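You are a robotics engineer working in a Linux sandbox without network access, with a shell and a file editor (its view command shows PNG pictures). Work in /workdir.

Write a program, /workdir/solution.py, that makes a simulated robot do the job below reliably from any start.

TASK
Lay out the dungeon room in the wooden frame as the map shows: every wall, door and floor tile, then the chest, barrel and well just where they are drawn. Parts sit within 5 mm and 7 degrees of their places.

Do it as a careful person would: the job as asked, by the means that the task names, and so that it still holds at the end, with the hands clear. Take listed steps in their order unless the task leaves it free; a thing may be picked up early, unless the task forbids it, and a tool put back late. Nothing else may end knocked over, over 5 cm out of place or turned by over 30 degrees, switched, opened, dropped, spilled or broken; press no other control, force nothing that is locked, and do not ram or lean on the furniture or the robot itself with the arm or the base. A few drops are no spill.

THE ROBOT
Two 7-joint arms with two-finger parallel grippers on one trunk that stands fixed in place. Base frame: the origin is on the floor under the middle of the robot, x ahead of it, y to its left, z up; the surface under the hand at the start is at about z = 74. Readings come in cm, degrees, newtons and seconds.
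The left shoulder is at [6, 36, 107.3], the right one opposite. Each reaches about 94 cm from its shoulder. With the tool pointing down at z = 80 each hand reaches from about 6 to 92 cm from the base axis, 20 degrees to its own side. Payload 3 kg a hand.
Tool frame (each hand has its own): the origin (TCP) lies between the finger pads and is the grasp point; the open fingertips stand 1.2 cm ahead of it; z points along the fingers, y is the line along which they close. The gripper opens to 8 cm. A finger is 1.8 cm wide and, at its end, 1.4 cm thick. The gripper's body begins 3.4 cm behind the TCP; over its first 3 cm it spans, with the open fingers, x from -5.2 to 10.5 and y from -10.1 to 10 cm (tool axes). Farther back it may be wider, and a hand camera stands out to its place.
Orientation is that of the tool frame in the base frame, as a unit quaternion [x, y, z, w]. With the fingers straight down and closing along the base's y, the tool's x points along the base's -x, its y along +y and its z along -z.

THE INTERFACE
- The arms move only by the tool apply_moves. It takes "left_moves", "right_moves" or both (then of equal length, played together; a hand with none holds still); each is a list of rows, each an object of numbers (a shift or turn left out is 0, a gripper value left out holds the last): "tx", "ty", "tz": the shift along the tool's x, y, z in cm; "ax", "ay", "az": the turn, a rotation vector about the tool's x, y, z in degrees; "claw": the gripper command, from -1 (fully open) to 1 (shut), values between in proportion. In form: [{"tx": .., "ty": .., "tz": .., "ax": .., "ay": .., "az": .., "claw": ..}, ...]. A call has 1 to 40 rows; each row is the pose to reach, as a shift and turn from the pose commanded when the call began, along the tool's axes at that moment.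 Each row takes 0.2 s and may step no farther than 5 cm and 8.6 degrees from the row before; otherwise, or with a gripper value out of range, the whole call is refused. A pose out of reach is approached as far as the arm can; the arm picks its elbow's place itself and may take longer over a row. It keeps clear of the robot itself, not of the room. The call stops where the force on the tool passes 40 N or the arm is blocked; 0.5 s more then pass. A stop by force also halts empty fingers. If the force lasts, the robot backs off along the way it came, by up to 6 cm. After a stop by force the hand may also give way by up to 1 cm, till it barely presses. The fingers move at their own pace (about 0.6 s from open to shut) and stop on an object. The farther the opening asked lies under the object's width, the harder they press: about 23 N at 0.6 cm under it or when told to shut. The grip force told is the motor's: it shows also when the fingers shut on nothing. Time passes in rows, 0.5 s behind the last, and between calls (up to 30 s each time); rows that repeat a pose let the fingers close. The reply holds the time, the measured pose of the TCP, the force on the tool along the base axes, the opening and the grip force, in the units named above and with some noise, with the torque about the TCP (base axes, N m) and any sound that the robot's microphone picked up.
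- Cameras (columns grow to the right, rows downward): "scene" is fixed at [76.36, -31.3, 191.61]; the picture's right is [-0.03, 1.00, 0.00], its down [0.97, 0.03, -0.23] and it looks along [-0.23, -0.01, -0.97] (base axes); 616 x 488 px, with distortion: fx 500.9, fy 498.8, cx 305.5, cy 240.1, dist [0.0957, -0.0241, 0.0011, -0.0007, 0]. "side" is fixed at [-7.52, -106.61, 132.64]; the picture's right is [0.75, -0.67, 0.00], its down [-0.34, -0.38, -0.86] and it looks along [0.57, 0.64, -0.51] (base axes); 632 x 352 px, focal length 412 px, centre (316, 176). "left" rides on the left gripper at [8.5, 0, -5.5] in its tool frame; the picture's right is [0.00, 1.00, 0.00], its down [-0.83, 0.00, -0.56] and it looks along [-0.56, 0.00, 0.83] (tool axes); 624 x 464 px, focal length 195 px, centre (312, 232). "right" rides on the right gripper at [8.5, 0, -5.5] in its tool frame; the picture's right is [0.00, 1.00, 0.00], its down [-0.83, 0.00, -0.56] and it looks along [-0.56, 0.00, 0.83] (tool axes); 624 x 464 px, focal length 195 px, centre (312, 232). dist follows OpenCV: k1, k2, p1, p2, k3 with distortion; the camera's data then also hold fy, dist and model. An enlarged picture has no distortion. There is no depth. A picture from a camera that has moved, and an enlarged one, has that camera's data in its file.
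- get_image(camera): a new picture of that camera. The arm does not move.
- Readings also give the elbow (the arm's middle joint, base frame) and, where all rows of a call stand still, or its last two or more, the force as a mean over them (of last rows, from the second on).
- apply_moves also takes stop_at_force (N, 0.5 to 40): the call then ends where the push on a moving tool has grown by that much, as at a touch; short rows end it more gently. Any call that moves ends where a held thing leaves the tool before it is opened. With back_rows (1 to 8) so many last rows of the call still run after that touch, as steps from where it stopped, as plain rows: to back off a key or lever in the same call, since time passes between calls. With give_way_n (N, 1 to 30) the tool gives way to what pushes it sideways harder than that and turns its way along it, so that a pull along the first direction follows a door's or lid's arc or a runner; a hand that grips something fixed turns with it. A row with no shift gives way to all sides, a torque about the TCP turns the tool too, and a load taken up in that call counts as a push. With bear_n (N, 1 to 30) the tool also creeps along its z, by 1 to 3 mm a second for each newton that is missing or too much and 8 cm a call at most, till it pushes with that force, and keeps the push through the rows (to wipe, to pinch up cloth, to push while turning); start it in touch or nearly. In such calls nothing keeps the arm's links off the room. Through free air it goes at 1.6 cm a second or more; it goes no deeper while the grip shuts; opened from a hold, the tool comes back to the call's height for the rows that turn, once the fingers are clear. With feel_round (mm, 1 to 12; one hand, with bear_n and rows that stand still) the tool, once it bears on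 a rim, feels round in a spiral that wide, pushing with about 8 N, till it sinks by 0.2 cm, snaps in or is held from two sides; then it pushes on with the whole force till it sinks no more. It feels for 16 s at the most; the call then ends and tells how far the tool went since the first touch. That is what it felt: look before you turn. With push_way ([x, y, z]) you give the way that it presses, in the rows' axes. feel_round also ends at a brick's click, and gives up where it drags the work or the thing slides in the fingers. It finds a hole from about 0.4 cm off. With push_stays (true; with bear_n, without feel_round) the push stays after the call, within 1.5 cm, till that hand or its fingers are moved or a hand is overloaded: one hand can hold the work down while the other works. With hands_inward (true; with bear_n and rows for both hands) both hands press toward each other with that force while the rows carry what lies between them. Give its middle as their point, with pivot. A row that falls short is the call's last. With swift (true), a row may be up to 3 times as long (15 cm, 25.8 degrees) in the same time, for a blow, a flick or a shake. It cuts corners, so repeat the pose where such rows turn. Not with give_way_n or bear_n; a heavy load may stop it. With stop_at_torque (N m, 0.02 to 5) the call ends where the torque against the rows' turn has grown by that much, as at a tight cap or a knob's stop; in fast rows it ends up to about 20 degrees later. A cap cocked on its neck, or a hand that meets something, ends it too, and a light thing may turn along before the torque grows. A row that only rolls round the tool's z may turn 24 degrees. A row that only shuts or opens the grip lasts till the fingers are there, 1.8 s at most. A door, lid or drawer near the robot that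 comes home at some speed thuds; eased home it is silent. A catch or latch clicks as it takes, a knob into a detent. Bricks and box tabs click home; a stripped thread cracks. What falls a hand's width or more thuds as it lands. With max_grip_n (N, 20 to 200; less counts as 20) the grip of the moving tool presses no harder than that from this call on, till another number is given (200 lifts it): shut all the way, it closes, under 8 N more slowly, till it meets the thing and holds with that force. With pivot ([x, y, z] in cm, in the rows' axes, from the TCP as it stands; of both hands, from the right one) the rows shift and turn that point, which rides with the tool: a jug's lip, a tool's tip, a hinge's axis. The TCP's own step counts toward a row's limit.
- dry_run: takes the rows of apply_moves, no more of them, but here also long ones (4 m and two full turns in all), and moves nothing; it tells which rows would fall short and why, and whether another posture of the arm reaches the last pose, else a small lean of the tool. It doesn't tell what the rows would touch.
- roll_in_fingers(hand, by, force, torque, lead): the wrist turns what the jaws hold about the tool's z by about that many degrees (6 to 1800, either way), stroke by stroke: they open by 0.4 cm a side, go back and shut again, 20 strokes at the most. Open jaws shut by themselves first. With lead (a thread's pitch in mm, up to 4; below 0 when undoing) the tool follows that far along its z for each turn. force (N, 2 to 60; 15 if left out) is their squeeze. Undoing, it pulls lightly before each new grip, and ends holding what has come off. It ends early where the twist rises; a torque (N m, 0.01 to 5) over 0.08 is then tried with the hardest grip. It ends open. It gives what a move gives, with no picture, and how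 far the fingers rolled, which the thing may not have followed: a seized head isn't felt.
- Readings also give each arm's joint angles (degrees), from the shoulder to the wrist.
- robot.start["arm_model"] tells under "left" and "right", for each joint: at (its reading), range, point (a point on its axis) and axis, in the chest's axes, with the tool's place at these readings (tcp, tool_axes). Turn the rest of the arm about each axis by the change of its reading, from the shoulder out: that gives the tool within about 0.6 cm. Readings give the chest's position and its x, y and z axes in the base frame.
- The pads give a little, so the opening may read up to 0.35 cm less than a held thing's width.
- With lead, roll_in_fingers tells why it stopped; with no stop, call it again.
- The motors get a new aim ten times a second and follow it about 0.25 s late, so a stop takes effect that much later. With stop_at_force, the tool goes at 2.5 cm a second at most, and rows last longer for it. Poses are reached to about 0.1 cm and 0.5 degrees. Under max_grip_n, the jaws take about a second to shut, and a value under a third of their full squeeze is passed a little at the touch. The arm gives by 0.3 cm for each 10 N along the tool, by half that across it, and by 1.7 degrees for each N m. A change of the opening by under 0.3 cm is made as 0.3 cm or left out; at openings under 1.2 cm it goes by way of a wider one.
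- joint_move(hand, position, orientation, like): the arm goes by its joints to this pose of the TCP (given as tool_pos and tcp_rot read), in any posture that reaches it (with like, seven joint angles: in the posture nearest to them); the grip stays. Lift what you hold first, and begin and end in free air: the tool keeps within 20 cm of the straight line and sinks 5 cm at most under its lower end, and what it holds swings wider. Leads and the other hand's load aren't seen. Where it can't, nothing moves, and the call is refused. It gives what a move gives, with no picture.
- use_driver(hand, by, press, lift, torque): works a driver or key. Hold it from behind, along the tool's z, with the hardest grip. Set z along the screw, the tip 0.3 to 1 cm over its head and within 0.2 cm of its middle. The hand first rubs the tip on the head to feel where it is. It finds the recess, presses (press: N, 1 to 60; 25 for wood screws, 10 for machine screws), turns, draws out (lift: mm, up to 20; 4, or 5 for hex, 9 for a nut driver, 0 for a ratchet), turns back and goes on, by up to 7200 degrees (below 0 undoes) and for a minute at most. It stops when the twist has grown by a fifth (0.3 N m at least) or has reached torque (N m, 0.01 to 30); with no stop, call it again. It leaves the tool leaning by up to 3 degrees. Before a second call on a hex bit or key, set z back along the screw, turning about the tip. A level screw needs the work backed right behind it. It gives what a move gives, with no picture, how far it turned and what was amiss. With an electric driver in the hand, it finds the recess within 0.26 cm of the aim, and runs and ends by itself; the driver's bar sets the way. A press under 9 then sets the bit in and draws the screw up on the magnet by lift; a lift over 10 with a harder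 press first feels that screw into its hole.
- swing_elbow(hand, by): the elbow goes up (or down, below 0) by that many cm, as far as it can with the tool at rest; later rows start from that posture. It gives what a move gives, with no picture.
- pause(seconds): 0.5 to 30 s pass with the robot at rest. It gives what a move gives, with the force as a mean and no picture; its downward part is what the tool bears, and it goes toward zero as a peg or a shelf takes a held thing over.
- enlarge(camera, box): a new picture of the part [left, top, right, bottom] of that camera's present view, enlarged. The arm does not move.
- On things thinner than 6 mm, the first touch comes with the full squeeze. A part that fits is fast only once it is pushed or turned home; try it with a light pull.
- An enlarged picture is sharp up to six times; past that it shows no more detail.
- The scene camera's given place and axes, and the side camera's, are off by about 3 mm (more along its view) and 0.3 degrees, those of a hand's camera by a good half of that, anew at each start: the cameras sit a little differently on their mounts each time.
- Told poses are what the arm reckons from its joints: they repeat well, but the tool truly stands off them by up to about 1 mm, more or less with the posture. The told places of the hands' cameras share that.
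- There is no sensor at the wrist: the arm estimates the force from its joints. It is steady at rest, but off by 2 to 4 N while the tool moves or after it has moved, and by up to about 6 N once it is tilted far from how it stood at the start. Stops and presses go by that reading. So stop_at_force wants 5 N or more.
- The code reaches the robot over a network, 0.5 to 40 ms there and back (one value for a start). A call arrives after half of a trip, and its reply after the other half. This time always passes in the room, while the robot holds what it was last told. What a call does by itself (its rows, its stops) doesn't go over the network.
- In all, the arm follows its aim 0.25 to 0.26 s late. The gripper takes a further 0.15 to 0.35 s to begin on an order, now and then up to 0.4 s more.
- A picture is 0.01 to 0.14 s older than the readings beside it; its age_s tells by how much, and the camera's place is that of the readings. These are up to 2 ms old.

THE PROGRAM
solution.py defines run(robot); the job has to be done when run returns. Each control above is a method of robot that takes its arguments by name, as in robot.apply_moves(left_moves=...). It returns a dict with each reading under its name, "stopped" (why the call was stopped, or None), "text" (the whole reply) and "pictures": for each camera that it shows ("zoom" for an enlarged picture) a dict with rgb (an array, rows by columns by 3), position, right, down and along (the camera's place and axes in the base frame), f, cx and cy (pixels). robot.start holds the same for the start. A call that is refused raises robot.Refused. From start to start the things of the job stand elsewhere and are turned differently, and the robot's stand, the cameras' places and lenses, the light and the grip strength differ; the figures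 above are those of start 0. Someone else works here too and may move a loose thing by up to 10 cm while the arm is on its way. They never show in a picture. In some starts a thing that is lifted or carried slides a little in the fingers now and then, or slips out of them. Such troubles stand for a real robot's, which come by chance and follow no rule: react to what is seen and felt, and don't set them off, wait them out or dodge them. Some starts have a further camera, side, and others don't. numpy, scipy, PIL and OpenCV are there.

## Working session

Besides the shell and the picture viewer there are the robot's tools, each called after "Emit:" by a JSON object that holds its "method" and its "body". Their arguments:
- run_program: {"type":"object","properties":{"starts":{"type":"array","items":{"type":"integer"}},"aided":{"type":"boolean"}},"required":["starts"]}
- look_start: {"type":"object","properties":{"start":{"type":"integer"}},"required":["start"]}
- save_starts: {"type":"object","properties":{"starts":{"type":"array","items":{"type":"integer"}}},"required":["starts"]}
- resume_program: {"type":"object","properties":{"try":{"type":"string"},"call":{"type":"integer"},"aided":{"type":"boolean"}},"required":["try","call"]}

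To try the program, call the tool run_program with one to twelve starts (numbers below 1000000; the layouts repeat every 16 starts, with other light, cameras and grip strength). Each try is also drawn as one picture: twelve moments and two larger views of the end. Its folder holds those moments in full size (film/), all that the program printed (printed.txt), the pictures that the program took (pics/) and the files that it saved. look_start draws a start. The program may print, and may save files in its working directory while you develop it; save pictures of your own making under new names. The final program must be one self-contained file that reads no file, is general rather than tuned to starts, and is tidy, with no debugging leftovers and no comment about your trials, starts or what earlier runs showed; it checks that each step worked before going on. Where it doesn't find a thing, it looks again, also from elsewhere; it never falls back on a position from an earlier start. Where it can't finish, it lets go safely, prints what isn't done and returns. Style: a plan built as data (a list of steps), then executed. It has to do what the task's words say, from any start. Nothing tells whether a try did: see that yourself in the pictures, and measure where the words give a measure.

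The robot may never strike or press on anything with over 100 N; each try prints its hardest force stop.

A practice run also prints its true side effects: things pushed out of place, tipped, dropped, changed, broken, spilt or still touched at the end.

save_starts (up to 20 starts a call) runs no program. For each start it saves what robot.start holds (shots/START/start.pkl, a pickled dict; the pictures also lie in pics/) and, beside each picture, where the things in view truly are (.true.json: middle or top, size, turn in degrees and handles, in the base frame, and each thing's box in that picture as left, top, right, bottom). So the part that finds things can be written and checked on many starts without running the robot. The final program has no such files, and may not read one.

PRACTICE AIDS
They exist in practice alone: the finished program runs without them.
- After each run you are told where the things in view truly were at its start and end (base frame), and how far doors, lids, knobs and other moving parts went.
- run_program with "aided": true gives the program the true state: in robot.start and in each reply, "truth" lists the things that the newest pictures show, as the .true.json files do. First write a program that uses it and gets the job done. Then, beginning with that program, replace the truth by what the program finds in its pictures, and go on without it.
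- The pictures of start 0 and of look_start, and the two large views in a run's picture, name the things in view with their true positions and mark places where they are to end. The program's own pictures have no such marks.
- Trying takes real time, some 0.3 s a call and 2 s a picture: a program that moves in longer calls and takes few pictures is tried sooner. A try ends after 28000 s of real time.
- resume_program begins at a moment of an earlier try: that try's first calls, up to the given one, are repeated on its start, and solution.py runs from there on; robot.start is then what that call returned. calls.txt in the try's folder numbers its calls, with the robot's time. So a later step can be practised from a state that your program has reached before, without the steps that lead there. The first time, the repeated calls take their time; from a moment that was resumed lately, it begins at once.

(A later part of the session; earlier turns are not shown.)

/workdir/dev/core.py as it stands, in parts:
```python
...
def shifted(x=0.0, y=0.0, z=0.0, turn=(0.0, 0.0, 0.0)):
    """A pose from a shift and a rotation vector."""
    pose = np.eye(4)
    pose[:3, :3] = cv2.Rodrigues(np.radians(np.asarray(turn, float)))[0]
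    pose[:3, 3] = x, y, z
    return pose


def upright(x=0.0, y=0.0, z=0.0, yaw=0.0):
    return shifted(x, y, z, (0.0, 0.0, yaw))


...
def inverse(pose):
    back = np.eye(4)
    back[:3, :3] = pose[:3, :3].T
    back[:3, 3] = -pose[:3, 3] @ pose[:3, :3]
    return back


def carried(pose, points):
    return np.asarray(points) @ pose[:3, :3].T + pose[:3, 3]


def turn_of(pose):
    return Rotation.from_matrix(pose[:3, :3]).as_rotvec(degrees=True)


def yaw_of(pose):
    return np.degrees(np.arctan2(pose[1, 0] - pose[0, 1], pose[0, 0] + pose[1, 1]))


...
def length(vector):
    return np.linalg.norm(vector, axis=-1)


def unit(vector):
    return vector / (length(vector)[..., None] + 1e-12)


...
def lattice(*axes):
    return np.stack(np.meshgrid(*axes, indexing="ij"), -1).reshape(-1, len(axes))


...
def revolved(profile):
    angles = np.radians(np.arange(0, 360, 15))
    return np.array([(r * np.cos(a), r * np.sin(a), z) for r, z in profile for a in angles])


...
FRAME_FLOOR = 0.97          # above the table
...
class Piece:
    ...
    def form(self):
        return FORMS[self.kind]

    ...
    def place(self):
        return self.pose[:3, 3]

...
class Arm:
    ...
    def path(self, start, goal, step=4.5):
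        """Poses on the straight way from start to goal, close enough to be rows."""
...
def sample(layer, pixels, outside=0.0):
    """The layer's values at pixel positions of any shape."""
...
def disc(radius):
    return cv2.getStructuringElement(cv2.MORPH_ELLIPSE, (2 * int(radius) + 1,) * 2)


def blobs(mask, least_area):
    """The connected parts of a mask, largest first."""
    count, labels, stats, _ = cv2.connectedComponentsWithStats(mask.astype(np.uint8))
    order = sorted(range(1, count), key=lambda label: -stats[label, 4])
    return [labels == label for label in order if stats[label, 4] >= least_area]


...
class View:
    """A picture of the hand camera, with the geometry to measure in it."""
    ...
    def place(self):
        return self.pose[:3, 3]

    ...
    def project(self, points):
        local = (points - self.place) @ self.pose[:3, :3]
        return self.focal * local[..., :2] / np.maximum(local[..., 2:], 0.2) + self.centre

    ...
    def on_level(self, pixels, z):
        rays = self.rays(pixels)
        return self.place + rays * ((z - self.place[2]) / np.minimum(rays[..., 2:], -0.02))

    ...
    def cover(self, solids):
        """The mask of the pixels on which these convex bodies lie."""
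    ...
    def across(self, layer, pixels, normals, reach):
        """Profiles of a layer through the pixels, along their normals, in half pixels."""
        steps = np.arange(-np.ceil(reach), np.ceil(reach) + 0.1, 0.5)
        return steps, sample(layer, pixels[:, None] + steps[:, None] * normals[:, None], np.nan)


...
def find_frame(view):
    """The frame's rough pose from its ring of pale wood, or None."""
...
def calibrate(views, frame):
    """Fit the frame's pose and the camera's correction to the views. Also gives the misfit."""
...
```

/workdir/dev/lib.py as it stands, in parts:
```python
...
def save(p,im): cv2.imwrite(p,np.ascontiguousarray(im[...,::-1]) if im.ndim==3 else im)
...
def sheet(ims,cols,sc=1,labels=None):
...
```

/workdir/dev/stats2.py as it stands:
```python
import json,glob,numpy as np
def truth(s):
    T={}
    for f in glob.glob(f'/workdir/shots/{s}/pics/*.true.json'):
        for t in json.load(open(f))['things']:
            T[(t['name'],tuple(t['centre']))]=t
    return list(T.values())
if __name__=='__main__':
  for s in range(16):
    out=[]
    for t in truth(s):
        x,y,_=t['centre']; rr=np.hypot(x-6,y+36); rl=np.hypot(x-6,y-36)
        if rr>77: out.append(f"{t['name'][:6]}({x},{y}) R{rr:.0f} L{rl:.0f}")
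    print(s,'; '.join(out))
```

Emit:
{"method": "run_program", "body": {"starts": [0,2,8,10,12,14]}}

```text
start 0: the program ran to its end; ended at 67 s after 51 calls; force stops 0; side effects: none; picture: runs/006_start0/film.png
truly, at the start (base frame, cm): flagstone tile middle [62.7, -14.5, 74.4], turned 11.0 degrees; iron grate tile middle [40.9, -48.1, 74.4], turned 131.0 degrees; flagstone tile middle [51.7, -17.5, 74.4], turned -11.0 degrees; flagstone tile middle [76.3, -63.0, 74.4], turned 100.0 degrees; straight wall tile middle [63.5, -5.9, 76.9], turned -167.0 degrees; double door corner tile middle [50.8, -55.4, 76.9], turned 133.0 degrees; blind corner tile middle [38.4, -10.9, 76.9], turned -160.0 degrees; straight wall tile middle [41.7, -37.6, 76.9], turned -90.0 degrees; straight wall tile middle [47.6, 9.8, 76.9], turned -176.0 degrees; door wall tile middle [52.0, -70.4, 76.9], turned 39.0 degrees; straight wall tile middle [41.1, -25.0, 76.9], turned -88.0 degrees; straight wall tile middle [34.4, -73.1, 76.9], turned -121.0 degrees; straight wall tile middle [59.0, 11.0, 76.9], turned 130.0 degrees; blind corner tile middle [66.3, -54.9, 76.9], turned 29.0 degrees; door wall tile middle [76.6, 1.7, 76.9], turned 119.0 degrees; blind corner tile middle [30.6, -44.7, 76.9], turned -159.0 degrees
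truly, at the end (base frame, cm): flagstone tile middle [62.7, -14.5, 74.4], turned 11.0 degrees; iron grate tile middle [40.9, -48.1, 74.4], turned 131.0 degrees; flagstone tile middle [51.7, -17.5, 74.4], turned -11.0 degrees; flagstone tile middle [76.3, -63.0, 74.4], turned 100.0 degrees; straight wall tile middle [63.5, -5.9, 76.9], turned -167.0 degrees; double door corner tile middle [50.8, -55.4, 76.9], turned 133.0 degrees; blind corner tile middle [38.4, -10.9, 76.9], turned -160.0 degrees; straight wall tile middle [41.7, -37.6, 76.9], turned -90.0 degrees; straight wall tile middle [47.6, 9.8, 76.9], turned -176.0 degrees; door wall tile middle [52.0, -70.4, 76.9], turned 39.0 degrees; straight wall tile middle [41.1, -25.0, 76.9], turned -88.0 degrees; straight wall tile middle [34.4, -73.1, 76.9], turned -121.0 degrees; straight wall tile middle [59.0, 11.0, 76.9], turned 130.0 degrees; blind corner tile middle [66.3, -54.9, 76.9], turned 29.0 degrees; door wall tile middle [76.6, 1.7, 76.9], turned 119.0 degrees; blind corner tile middle [30.6, -44.7, 76.9], turned -159.0 degrees
ok

start 2: the program ran to its end; ended at 68 s after 50 calls; force stops 0; side effects: none; picture: runs/006_start2/film.png
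truly, at the start (base frame, cm): flagstone tile middle [36.4, -18.1, 74.4], turned -144.0 degrees; iron grate tile middle [39.7, -32.6, 74.4], turned -113.0 degrees; flagstone tile middle [55.1, 8.2, 74.4], turned 21.0 degrees; flagstone tile middle [74.5, -79.7, 74.4], turned -24.0 degrees; straight wall tile middle [63.6, 5.8, 76.9], turned -131.0 degrees; double door corner tile middle [54.3, -75.6, 76.9], turned 84.0 degrees; blind corner tile middle [70.3, -19.5, 76.9], turned -2.0 degrees; straight wall tile middle [38.4, -74.9, 76.9], turned -57.0 degrees; straight wall tile middle [47.3, -7.7, 76.9], turned -174.0 degrees; door wall tile middle [51.6, -87.1, 76.9], turned 12.0 degrees; straight wall tile middle [58.9, -17.0, 76.9], turned 59.0 degrees; straight wall tile middle [66.2, -67.7, 76.9], turned 162.0 degrees; straight wall tile middle [82.4, -0.4, 76.9], turned -25.0 degrees; blind corner tile middle [42.5, -57.0, 76.9], turned 9.0 degrees; door wall tile middle [47.7, 4.6, 76.9], turned 179.0 degrees; blind corner tile middle [56.1, -58.7, 76.9], turned -32.0 degrees
truly, at the end (base frame, cm): flagstone tile middle [36.4, -18.1, 74.4], turned -144.0 degrees; iron grate tile middle [39.7, -32.6, 74.4], turned -113.0 degrees; flagstone tile middle [55.1, 8.2, 74.4], turned 21.0 degrees; flagstone tile middle [74.5, -79.7, 74.4], turned -24.0 degrees; straight wall tile middle [63.6, 5.8, 76.9], turned -131.0 degrees; double door corner tile middle [54.3, -75.6, 76.9], turned 84.0 degrees; blind corner tile middle [70.3, -19.5, 76.9], turned -2.0 degrees; straight wall tile middle [38.4, -74.9, 76.9], turned -57.0 degrees; straight wall tile middle [47.3, -7.7, 76.9], turned -174.0 degrees; door wall tile middle [51.6, -87.1, 76.9], turned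 12.0 degrees; straight wall tile middle [58.9, -17.0, 76.9], turned 59.0 degrees; straight wall tile middle [66.2, -67.7, 76.9], turned 162.0 degrees; straight wall tile middle [82.4, -0.4, 76.9], turned -25.0 degrees; blind corner tile middle [42.5, -57.0, 76.9], turned 9.0 degrees; door wall tile middle [47.7, 4.6, 76.9], turned 179.0 degrees; blind corner tile middle [56.1, -58.7, 76.9], turned -32.0 degrees
ok

start 8: the program ran to its end; ended at 68 s after 51 calls; force stops 0; side effects: none; picture: runs/006_start8/film.png
truly, at the start (base frame, cm): flagstone tile middle [56.0, 2.7, 74.4], turned 61.0 degrees; iron grate tile middle [47.7, -77.5, 74.4], turned -27.0 degrees; flagstone tile middle [43.5, 4.8, 74.4], turned 62.0 degrees; flagstone tile middle [43.5, -63.2, 74.4], turned -113.0 degrees; straight wall tile middle [61.7, -16.6, 76.9], turned 113.0 degrees; double door corner tile middle [56.5, -54.0, 76.9], turned 92.0 degrees; blind corner tile middle [63.0, 12.1, 76.9], turned -148.0 degrees; straight wall tile middle [68.5, -72.9, 76.9], turned -178.0 degrees; straight wall tile middle [37.1, -30.7, 76.9], turned -85.0 degrees; door wall tile middle [64.4, -87.3, 76.9], turned -90.0 degrees; straight wall tile middle [42.2, -16.1, 76.9], turned 176.0 degrees; straight wall tile middle [68.7, -53.3, 76.9], turned 163.0 degrees; straight wall tile middle [75.3, -5.9, 76.9], turned -166.0 degrees; blind corner tile middle [88.5, -66.0, 76.9], turned -166.0 degrees; door wall tile middle [52.6, -5.4, 76.9], turned 82.0 degrees; blind corner tile middle [58.8, -67.7, 76.9], turned 69.0 degrees
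truly, at the end (base frame, cm): flagstone tile middle [56.0, 2.7, 74.4], turned 61.0 degrees; iron grate tile middle [47.7, -77.5, 74.4], turned -27.0 degrees; flagstone tile middle [43.5, 4.8, 74.4], turned 62.0 degrees; flagstone tile middle [43.5, -63.2, 74.4], turned -113.0 degrees; straight wall tile middle [61.7, -16.6, 76.9], turned 113.0 degrees; double door corner tile middle [56.5, -54.0, 76.9], turned 92.0 degrees; blind corner tile middle [63.0, 12.1, 76.9], turned -148.0 degrees; straight wall tile middle [68.5, -72.9, 76.9], turned -178.0 degrees; straight wall tile middle [37.1, -30.7, 76.9], turned -85.0 degrees; door wall tile middle [64.4, -87.3, 76.9], turned -90.0 degrees; straight wall tile middle [42.2, -16.1, 76.9], turned 176.0 degrees; straight wall tile middle [68.7, -53.3, 76.9], turned 163.0 degrees; straight wall tile middle [75.3, -5.9, 76.9], turned -166.0 degrees; blind corner tile middle [88.5, -66.0, 76.9], turned -166.0 degrees; door wall tile middle [52.6, -5.4, 76.9], turned 82.0 degrees; blind corner tile middle [58.8, -67.7, 76.9], turned 69.0 degrees
ok

start 10: the program ran to its end; ended at 68 s after 51 calls; force stops 0; side effects: none; picture: runs/006_start10/film.png
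truly, at the start (base frame, cm): flagstone tile middle [45.3, -5.8, 74.4], turned -98.0 degrees; iron grate tile middle [39.9, -23.9, 74.4], turned -8.0 degrees; flagstone tile middle [30.7, -31.6, 74.4], turned 16.0 degrees; flagstone tile middle [45.4, -70.8, 74.4], turned 50.0 degrees; straight wall tile middle [36.4, -10.2, 76.9], turned -167.0 degrees; double door corner tile middle [38.5, -55.8, 76.9], turned -107.0 degrees; blind corner tile middle [55.1, -16.5, 76.9], turned -107.0 degrees; straight wall tile middle [58.1, -63.7, 76.9], turned -146.0 degrees; straight wall tile middle [74.9, -7.8, 76.9], turned 175.0 degrees; door wall tile middle [48.7, -57.5, 76.9], turned -130.0 degrees; straight wall tile middle [64.7, -21.0, 76.9], turned -15.0 degrees; straight wall tile middle [67.5, -54.0, 76.9], turned -82.0 degrees; straight wall tile middle [59.2, -6.0, 76.9], turned 115.0 degrees; blind corner tile middle [64.0, -83.9, 76.9], turned 76.0 degrees; door wall tile middle [42.3, 6.3, 76.9], turned 176.0 degrees; blind corner tile middle [59.1, -73.4, 76.9], turned -132.0 degrees
truly, at the end (base frame, cm): flagstone tile middle [45.3, -5.8, 74.4], turned -98.0 degrees; iron grate tile middle [39.9, -23.9, 74.4], turned -8.0 degrees; flagstone tile middle [30.7, -31.6, 74.4], turned 16.0 degrees; flagstone tile middle [45.4, -70.8, 74.4], turned 50.0 degrees; straight wall tile middle [36.4, -10.2, 76.9], turned -167.0 degrees; double door corner tile middle [38.5, -55.8, 76.9], turned -107.0 degrees; blind corner tile middle [55.1, -16.5, 76.9], turned -107.0 degrees; straight wall tile middle [58.1, -63.7, 76.9], turned -146.0 degrees; straight wall tile middle [74.9, -7.8, 76.9], turned 175.0 degrees; door wall tile middle [48.7, -57.5, 76.9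], turned -130.0 degrees; straight wall tile middle [64.7, -21.0, 76.9], turned -15.0 degrees; straight wall tile middle [67.5, -54.0, 76.9], turned -82.0 degrees; straight wall tile middle [59.2, -6.0, 76.9], turned 115.0 degrees; blind corner tile middle [64.0, -83.9, 76.9], turned 76.0 degrees; door wall tile middle [42.3, 6.3, 76.9], turned 176.0 degrees; blind corner tile middle [59.1, -73.4, 76.9], turned -132.0 degrees
ok

start 12: the program ran to its end; ended at 68 s after 50 calls; force stops 0; side effects: none; picture: runs/006_start12/film.png
truly, at the start (base frame, cm): flagstone tile middle [78.9, -9.4, 74.4], turned -51.0 degrees; iron grate tile middle [69.1, -61.5, 74.4], turned 99.0 degrees; flagstone tile middle [52.1, -11.9, 74.4], turned -137.0 degrees; flagstone tile middle [40.6, -76.7, 74.4], turned 49.0 degrees; straight wall tile middle [67.4, 5.4, 76.9], turned 9.0 degrees; double door corner tile middle [35.4, -62.7, 76.9], turned -155.0 degrees; blind corner tile middle [54.0, -1.0, 76.9], turned 46.0 degrees; straight wall tile middle [54.9, -59.1, 76.9], turned -147.0 degrees; straight wall tile middle [41.2, -21.0, 76.9], turned -26.0 degrees; door wall tile middle [59.1, -82.0, 76.9], turned 10.0 degrees; straight wall tile middle [65.8, -19.4, 76.9], turned 79.0 degrees; straight wall tile middle [35.2, -49.7, 76.9], turned -75.0 degrees; straight wall tile middle [86.9, 1.9, 76.9], turned -142.0 degrees; blind corner tile middle [55.0, -70.8, 76.9], turned 149.0 degrees; door wall tile middle [39.8, -5.2, 76.9], turned -129.0 degrees; blind corner tile middle [75.6, -72.5, 76.9], turned 74.0 degrees
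truly, at the end (base frame, cm): flagstone tile middle [78.9, -9.4, 74.4], turned -51.0 degrees; iron grate tile middle [69.1, -61.5, 74.4], turned 99.0 degrees; flagstone tile middle [52.1, -11.9, 74.4], turned -137.0 degrees; flagstone tile middle [40.6, -76.7, 74.4], turned 49.0 degrees; straight wall tile middle [67.4, 5.4, 76.9], turned 9.0 degrees; double door corner tile middle [35.4, -62.7, 76.9], turned -155.0 degrees; blind corner tile middle [54.0, -1.0, 76.9], turned 46.0 degrees; straight wall tile middle [54.9, -59.1, 76.9], turned -147.0 degrees; straight wall tile middle [41.2, -21.0, 76.9], turned -26.0 degrees; door wall tile middle [59.1, -82.0, 76.9], turned 10.0 degrees; straight wall tile middle [65.8, -19.4, 76.9], turned 79.0 degrees; straight wall tile middle [35.2, -49.7, 76.9], turned -75.0 degrees; straight wall tile middle [86.9, 1.9, 76.9], turned -142.0 degrees; blind corner tile middle [55.0, -70.8, 76.9], turned 149.0 degrees; door wall tile middle [39.8, -5.2, 76.9], turned -129.0 degrees; blind corner tile middle [75.6, -72.5, 76.9], turned 74.0 degrees
ok

start 14: the program ran to its end; ended at 68 s after 50 calls; force stops 0; side effects: none; picture: runs/006_start14/film.png
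truly, at the start (base frame, cm): flagstone tile middle [37.3, -39.0, 74.4], turned -141.0 degrees; iron grate tile middle [43.7, -53.2, 74.4], turned -37.0 degrees; flagstone tile middle [67.1, -12.5, 74.4], turned 166.0 degrees; flagstone tile middle [54.1, -49.1, 74.4], turned 29.0 degrees; straight wall tile middle [74.0, 4.4, 76.9], turned -156.0 degrees; double door corner tile middle [65.1, -49.0, 76.9], turned -158.0 degrees; blind corner tile middle [80.6, 13.2, 76.9], turned -132.0 degrees; straight wall tile middle [42.7, -67.1, 76.9], turned -70.0 degrees; straight wall tile middle [44.7, -11.2, 76.9], turned 46.0 degrees; door wall tile middle [56.3, -70.4, 76.9], turned 103.0 degrees; straight wall tile middle [55.0, -17.1, 76.9], turned 90.0 degrees; straight wall tile middle [75.5, -59.7, 76.9], turned -65.0 degrees; straight wall tile middle [61.6, 7.0, 76.9], turned -176.0 degrees; blind corner tile middle [61.3, -57.9, 76.9], turned 69.0 degrees; door wall tile middle [52.4, 2.3, 76.9], turned -137.0 degrees; blind corner tile middle [76.4, -68.4, 76.9], turned -32.0 degrees
truly, at the end (base frame, cm): flagstone tile middle [37.3, -39.0, 74.4], turned -141.0 degrees; iron grate tile middle [43.7, -53.2, 74.4], turned -37.0 degrees; flagstone tile middle [67.1, -12.5, 74.4], turned 166.0 degrees; flagstone tile middle [54.1, -49.1, 74.4], turned 29.0 degrees; straight wall tile middle [74.0, 4.4, 76.9], turned -156.0 degrees; double door corner tile middle [65.1, -49.0, 76.9], turned -158.0 degrees; blind corner tile middle [80.6, 13.2, 76.9], turned -132.0 degrees; straight wall tile middle [42.7, -67.1, 76.9], turned -70.0 degrees; straight wall tile middle [44.7, -11.2, 76.9], turned 46.0 degrees; door wall tile middle [56.3, -70.4, 76.9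], turned 103.0 degrees; straight wall tile middle [55.0, -17.1, 76.9], turned 90.0 degrees; straight wall tile middle [75.5, -59.7, 76.9], turned -65.0 degrees; straight wall tile middle [61.6, 7.0, 76.9], turned -176.0 degrees; blind corner tile middle [61.3, -57.9, 76.9], turned 69.0 degrees; door wall tile middle [52.4, 2.3, 76.9], turned -137.0 degrees; blind corner tile middle [76.4, -68.4, 76.9], turned -32.0 degrees
ok
```

```bash
cd /workdir && cat > dev/data.py <<'E'
import sys,glob,pickle,types
sys.path.insert(0,'/workdir/dev')
import numpy as np
np.set_printoptions(suppress=True,linewidth=200)
import lib
from stats2 import truth
src=''.join(open(f).read() for f in sorted(glob.glob('/workdir/src/*.py')))
open('/workdir/dev/core.py','w').write(src)
from core import *
def load(path):
    d=pickle.load(open(path+'/log.pkl','rb'))
    eye=types.SimpleNamespace(mount=d['mount'],correction=d['correction'])
    V={}
    for l in d['log']: V.setdefault(l['tag'],[]).append(View(l['pic'],eye,l['opening']))
    return d,V
RUNS={int(p.split('start')[-1]):p for p in sorted(glob.glob('/workdir/runs/00[56]_*'))}
KIND={'flagstone tile':'flagstone','iron grate tile':'grate','straight wall tile':'wall','door wall tile':'door','blind corner tile':'corner','double door corner tile':'door corner'}
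E
for d in runs/00[56]*; do echo $d; grep -A0 -h "Drawing\|^None$" $d/log.txt | cut -c50-130; grep -c "short\b" $d/log.txt; done
python - <<'E'
import sys; sys.path.insert(0,'/workdir/dev')
from data import *
for s,p in RUNS.items():
    d,V=load(p); print(s,d['frame'][:3,3].round(3),yaw_of(d['frame']).round(2),d['correction'][:3,3].round(3),turn_of(d['correction']).round(2),d['board'][:3,3].round(1),d['board'][:3,2].round(2))
d,V=load(RUNS[6])
lib.save('/workdir/dev/a.png',lib.sheet([v.rgb.astype(np.uint8) for v in V['survey']+V['map']+V['first']],4,.7))
print(V['survey'][0].rgb.shape)
E
```

```text
runs/005_start13
]] Drawing(doors={(0, 2), (3, 3), (2, 0)}, grates={(2, 1)}, props={'chest': (np.f
3
runs/005_start6
]] Drawing(doors={(0, 2), (3, 3), (2, 0)}, grates={(2, 1)}, props={'chest': (np.f
3
runs/006_start0
]] Drawing(doors={(0, 2), (3, 3), (2, 0)}, grates={(2, 1)}, props={'chest': (np.f
3
runs/006_start10
]] Drawing(doors={(0, 2), (3, 3), (2, 0)}, grates={(2, 1)}, props={'chest': (np.f
3
runs/006_start12
]] Drawing(doors={(0, 2), (3, 3), (2, 0)}, grates={(2, 1)}, props={'chest': (np.f
3
runs/006_start14
]] Drawing(doors={(0, 2), (3, 3), (2, 0)}, grates={(2, 1)}, props={'chest': (np.f
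3
runs/006_start2
]] Drawing(doors={(0, 2), (3, 3), (2, 0)}, grates={(2, 1)}, props={'chest': (np.f
3
runs/006_start8
]] Drawing(doors={(0, 2), (3, 3), (2, 0)}, grates={(2, 1)}, props={'chest': (np.f
3
13 [ 61.056 -37.151  74.931] -0.08 [-0.084 -0.064  0.054] [-0.01 -0.04  0.09] [ 85.5 -31.2  87.4] [-0.87  0.01  0.49]
6 [ 61.211 -37.049  74.967] 0.01 [0.042 0.109 0.092] [0.   0.02 0.1 ] [ 85.5 -28.6  87.6] [-0.86 -0.02  0.5 ]
0 [ 61.131 -36.933  74.904] 0.07 [-0.08   0.074 -0.028] [-0.02 -0.06 -0.06] [ 84.1 -24.6  87.4] [-0.87 -0.01  0.5 ]
10 [ 61.241 -37.032  75.006] -0.04 [-0.241 -0.052 -0.399] [0.   0.07 0.09] [ 85.4 -30.1  87.6] [-0.86  0.01  0.5 ]
12 [ 61.154 -36.816  74.963] -0.07 [ 0.136 -0.115  0.381] [0.05 0.13 0.09] [ 85.5 -32.2  87.5] [-0.87  0.02  0.49]
14 [ 61.082 -32.02   74.926] 0.07 [-0.069 -0.13   0.143] [-0.08  0.14 -0.09] [ 84.  -24.6  87.5] [-0.87  0.01  0.5 ]
2 [ 61.166 -36.899  74.9  ] 0.04 [0.048 0.077 0.021] [-0.06 -0.14 -0.09] [ 85.8 -27.1  87.4] [-0.87  0.01  0.5 ]
8 [ 61.206 -37.039  75.005] -0.01 [-0.212  0.093 -0.099] [-0.02 -0.02 -0.03] [ 82.6 -29.1  87.6] [-0.86 -0.07  0.5 ]
(464, 624, 3)
```

View /workdir/dev/a.png

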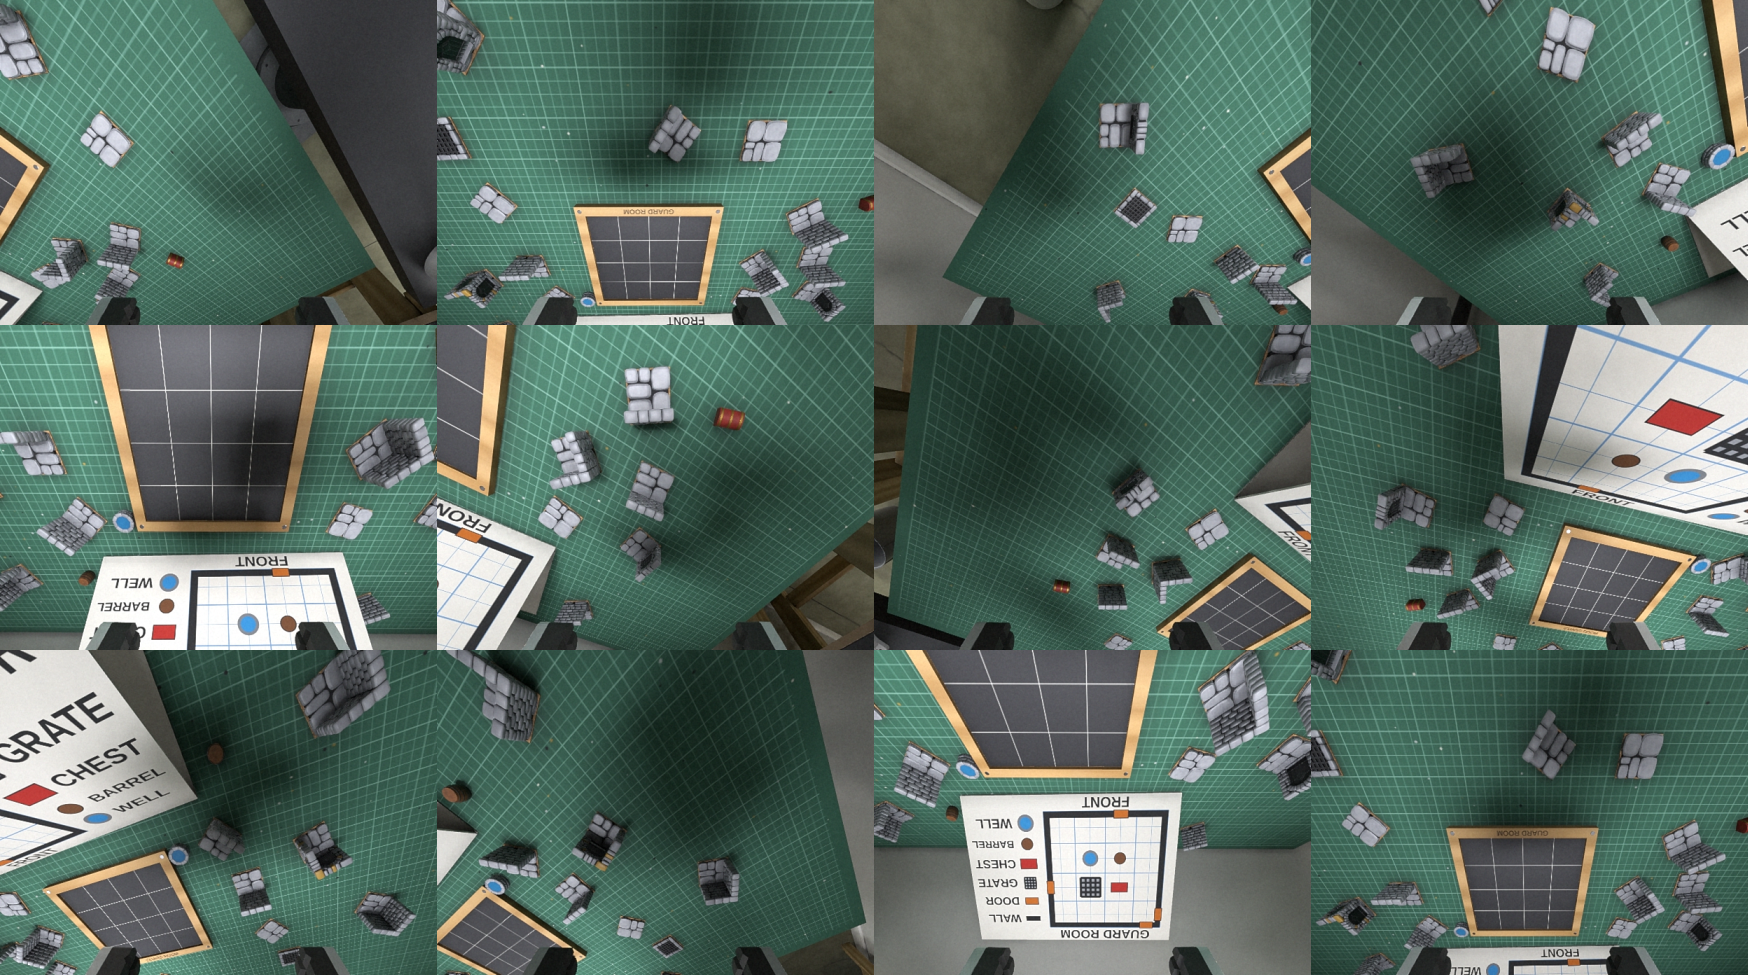

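```bash
cd /workdir && python - <<'E'
import sys; sys.path.insert(0,'/workdir/dev')
from data import *
L=pickle.load(open('runs/004_start0/log.pkl','rb'))
print([(i,l['tag']) for i,l in enumerate(L)])
ims=[np.asarray(l['pic']['rgb']) for l in L if l['tag'][:4] in('ches','barr','well')]
lib.save('dev/a.png',lib.sheet(ims,5,.5))
E
```

```text
[(0, 'frame-90'), (1, 'frame-45'), (2, 'frame0'), (3, 'frame90'), (4, 'frame180'), (5, 'flag-11'), (6, 'flag79'), (7, 'chest0'), (8, 'chest60'), (9, 'chest150'), (10, 'straight180'), (11, 'straight90'), (12, 'straight0'), (13, 'double133'), (14, 'double43'), (15, 'double-47'), (16, 'door-51'), (17, 'door39'), (18, 'barrel0'), (19, 'barrel70'), (20, 'well70'), (21, 'well0'), (22, 'corner29'), (23, 'corner119'), (24, 'map1'), (25, 'map2'), (26, 'map3')]
```

View /workdir/dev/a.png

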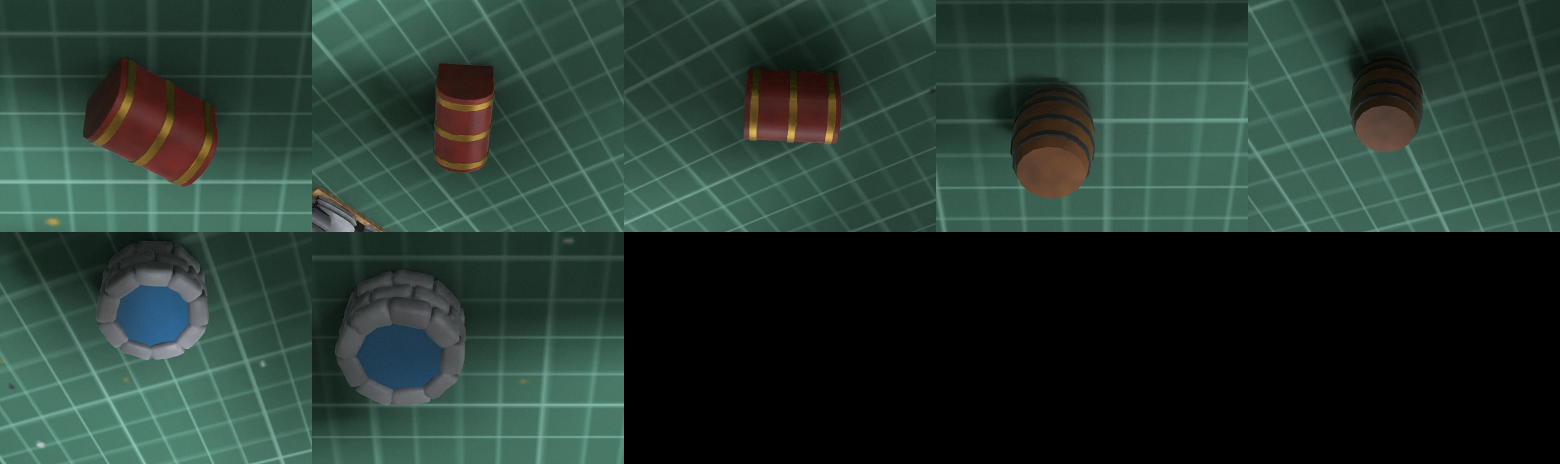

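```bash
cd /workdir && cat > src/f_sight.py <<'E'

# ---------------------------------------------------------------------------- finding pieces

def outline(view, piece):
    """Points of the piece, in its own axes, on the outline of its picture, with outward normals."""
    points, normals = [], []
    for solid in piece.form.solids:
        pixels = view.project(carried(piece.pose, solid))
        ring = cv2.convexHull(pixels.astype(np.float32), returnPoints=False).ravel()
        start, end = solid[ring], solid[np.roll(ring, -1)]
        run = pixels[np.roll(ring, -1)] - pixels[ring]
        counts = np.ceil(length(end - start) / 0.25).astype(int)
        edge = np.repeat(np.arange(len(ring)), counts)
        part = (np.arange(len(edge)) - (np.cumsum(counts) - counts)[edge] + 0.5) / counts[edge]
        points.append(start[edge] + part[:, None] * (end - start)[edge])
        normals.append(unit(run[edge, ::-1] * (1, -1)))
    points, normals = np.vstack(points), np.vstack(normals)
    beyond = view.project(carried(piece.pose, points)) + 2.0 * normals
    free = sample(view.cover(piece.solids).astype(np.float32), beyond, 1.0) < 0.3
    return points[free], normals[free]


def match_outline(view, piece, usable, reach):
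    """The piece's outline where the mat should lie behind it, and how far off the true edge is."""
    points, normals = outline(view, piece)
    pixels = view.project(carried(piece.pose, points))
    behind = (sample(usable, pixels + 3 * normals) > 0.99) & (sample(usable, pixels) > 0.99)
    points, pixels, normals = points[behind], pixels[behind], normals[behind]
    steps, values = view.across(view.solid, pixels, normals, reach * view.scale(piece.place) + 1)
    inner, outer = values[:, :-1], values[:, 1:]
    crossing = (inner >= 0.5) & (outer < 0.5)
    offsets = np.where(crossing, steps[:-1] + (inner - 0.5) / (inner - outer + 1e-6) / 2, np.inf)
    offsets = offsets[np.arange(len(offsets)), np.abs(offsets).argmin(1)]
    return points, pixels, normals, offsets


def fit_piece(piece, views, reaches=(0.5, 0.25, 0.15), rise=0.0):
    """Move the piece on the mat till its outline fits the views, given as (view, usable mask).

    Returns the share of the outline that then lies on a true edge. With rise, the piece's height
    is fitted too and is expected to be that far off.
    """
    def moved(values):
        about = shifted(*piece.place)
        return about @ upright(*values[:2], values[2] * rise, values[3]) @ inverse(about) @ piece.pose

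    def misfit(values):
        pose = moved(values)
        return np.concatenate([values * (0.02, 0.02, 0.3, 0.002)] + [
            ((view.project(carried(pose, points)) - pixels) * normals).sum(1) * 10 / scale
            for view, scale, points, pixels, normals in matches])

    for reach in reaches:
        matches, total = [], 0
        for view, usable in views:
            points, pixels, normals, offsets = match_outline(view, piece, usable, reach)
            found = np.isfinite(offsets)
            total += len(found)
            edges = pixels[found] + offsets[found, None] * normals[found]
            matches.append((view, view.scale(piece.place), points[found], edges, normals[found]))
        result = least_squares(misfit, np.zeros(4), loss="cauchy", f_scale=3 * reach, max_nfev=8)
        piece.pose = moved(result.x)
    return (np.abs(result.fun[4:]) < 1.5).sum() / max(total, 12)
E
cat > dev/t7.py <<'E'
from data import *
import core
L=pickle.load(open('runs/004_start0/log.pkl','rb'))
eye=types.SimpleNamespace(mount=load(RUNS[0])[0]['mount'],correction=np.eye(4))
V=[View(l['pic'],eye,8) for l in L]
f=find_frame(V[2]); f,c,m=calibrate(V[:5]+V[24:27],f); print(f[:3,3])
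for v in V: v.pose=v.told@c
tz=f[2,3]-FRAME_FLOOR
def mk(kind,p):
    if kind=='chest':
        a,b,h,r=p; return [np.vstack([lattice((-a,a),(-b,b),(0,)),[(x,b*np.cos(t),h+r*np.sin(t)) for x in(-a,a) for t in np.linspace(0,np.pi,13)]])]
    if kind=='barrel':
        r0,r1,h,r2=p; return [revolved([(r0,0),(r2,h/4),(r1,h/2),(r2,h*.75),(r0,h)])]
    r0,r1,h,b=p; return [revolved([(r0,0),(r1,b),(r1,h-b),(r0,h)])]
ims=[]
for kind,idx,p0 in [('chest',(7,8,9),[1.45,.9,1.2,.9]),('barrel',(18,19),[.8,1,2.5,.95]),('well',(20,21),[1.3,1.4,1.8,.2])]:
    vs=[V[i] for i in idx]
    cs=[]
    for v in vs:
        b=min(blobs(v.solid>.5,5000),key=lambda b:length(np.argwhere(b).mean(0)[::-1]-v.size/2)); cs.append(v.on_level(np.argwhere(b).mean(0)[::-1],tz+1))
    c0=np.mean(cs,0)
    best=None
    for yaw in range(0,180,20):
        pc=Piece(kind,upright(c0[0],c0[1],tz,yaw)); q=fit_piece(pc,[(v,v.clear) for v in vs])
        if best is None or q>best[0]: best=(q,pc)
    pc=best[1]; x=np.r_[pc.place[:2],yaw_of(pc.pose),p0]
    def res(x):
        S=carried(upright(x[0],x[1],tz,x[2]),mk(kind,x[3:])[0]); out=[]
        for v,cont in zip(vs,conts):
            px=v.project(S); 
            for a in np.radians(np.arange(0,360,10)):
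                d=np.array([np.cos(a),np.sin(a)]); out.append(((px@d).max()-(cont@d).max())/v.scale(pc.place)*10)
        return np.array(out)
    conts=[]
    for v in vs:
        b=max(blobs(cv2.morphologyEx((v.solid>.5).astype(np.uint8),cv2.MORPH_OPEN,disc(5)),5000),key=lambda b:(b*v.cover(pc.solids)).sum()); conts.append(np.argwhere(b)[:,::-1].astype(float))
    r=least_squares(res,x,loss='cauchy',f_scale=.3); print(kind,best[0],r.x.round(2),np.abs(r.fun).mean())
    for v in vs:
        im=(v.rgb*1.5).clip(0,255).astype(np.uint8); m=v.cover([carried(upright(r.x[0],r.x[1],tz,r.x[2]),mk(kind,r.x[3:])[0])])
        cv2.drawContours(im,cv2.findContours(m,0,1)[0],-1,(255,255,0),1); ims.append(im)
lib.save('dev/a.png',lib.sheet(ims,4,.6))
E
python dev/t7.py
```

```text
[ 61.13818109 -36.94176711  74.96996922]
chest 1.0 [54.62 -9.55 56.79  1.48  0.85  1.52  0.57] 0.19038245319948266
barrel 0.8367346938775511 [ 46.95 -87.11   2.65   0.78   1.07   2.78   1.03] 0.2554920946856217
well 0.4453125 [ 64.48 -69.34   3.22   1.46   1.62   2.01   0.22] 0.11435253435993475
```

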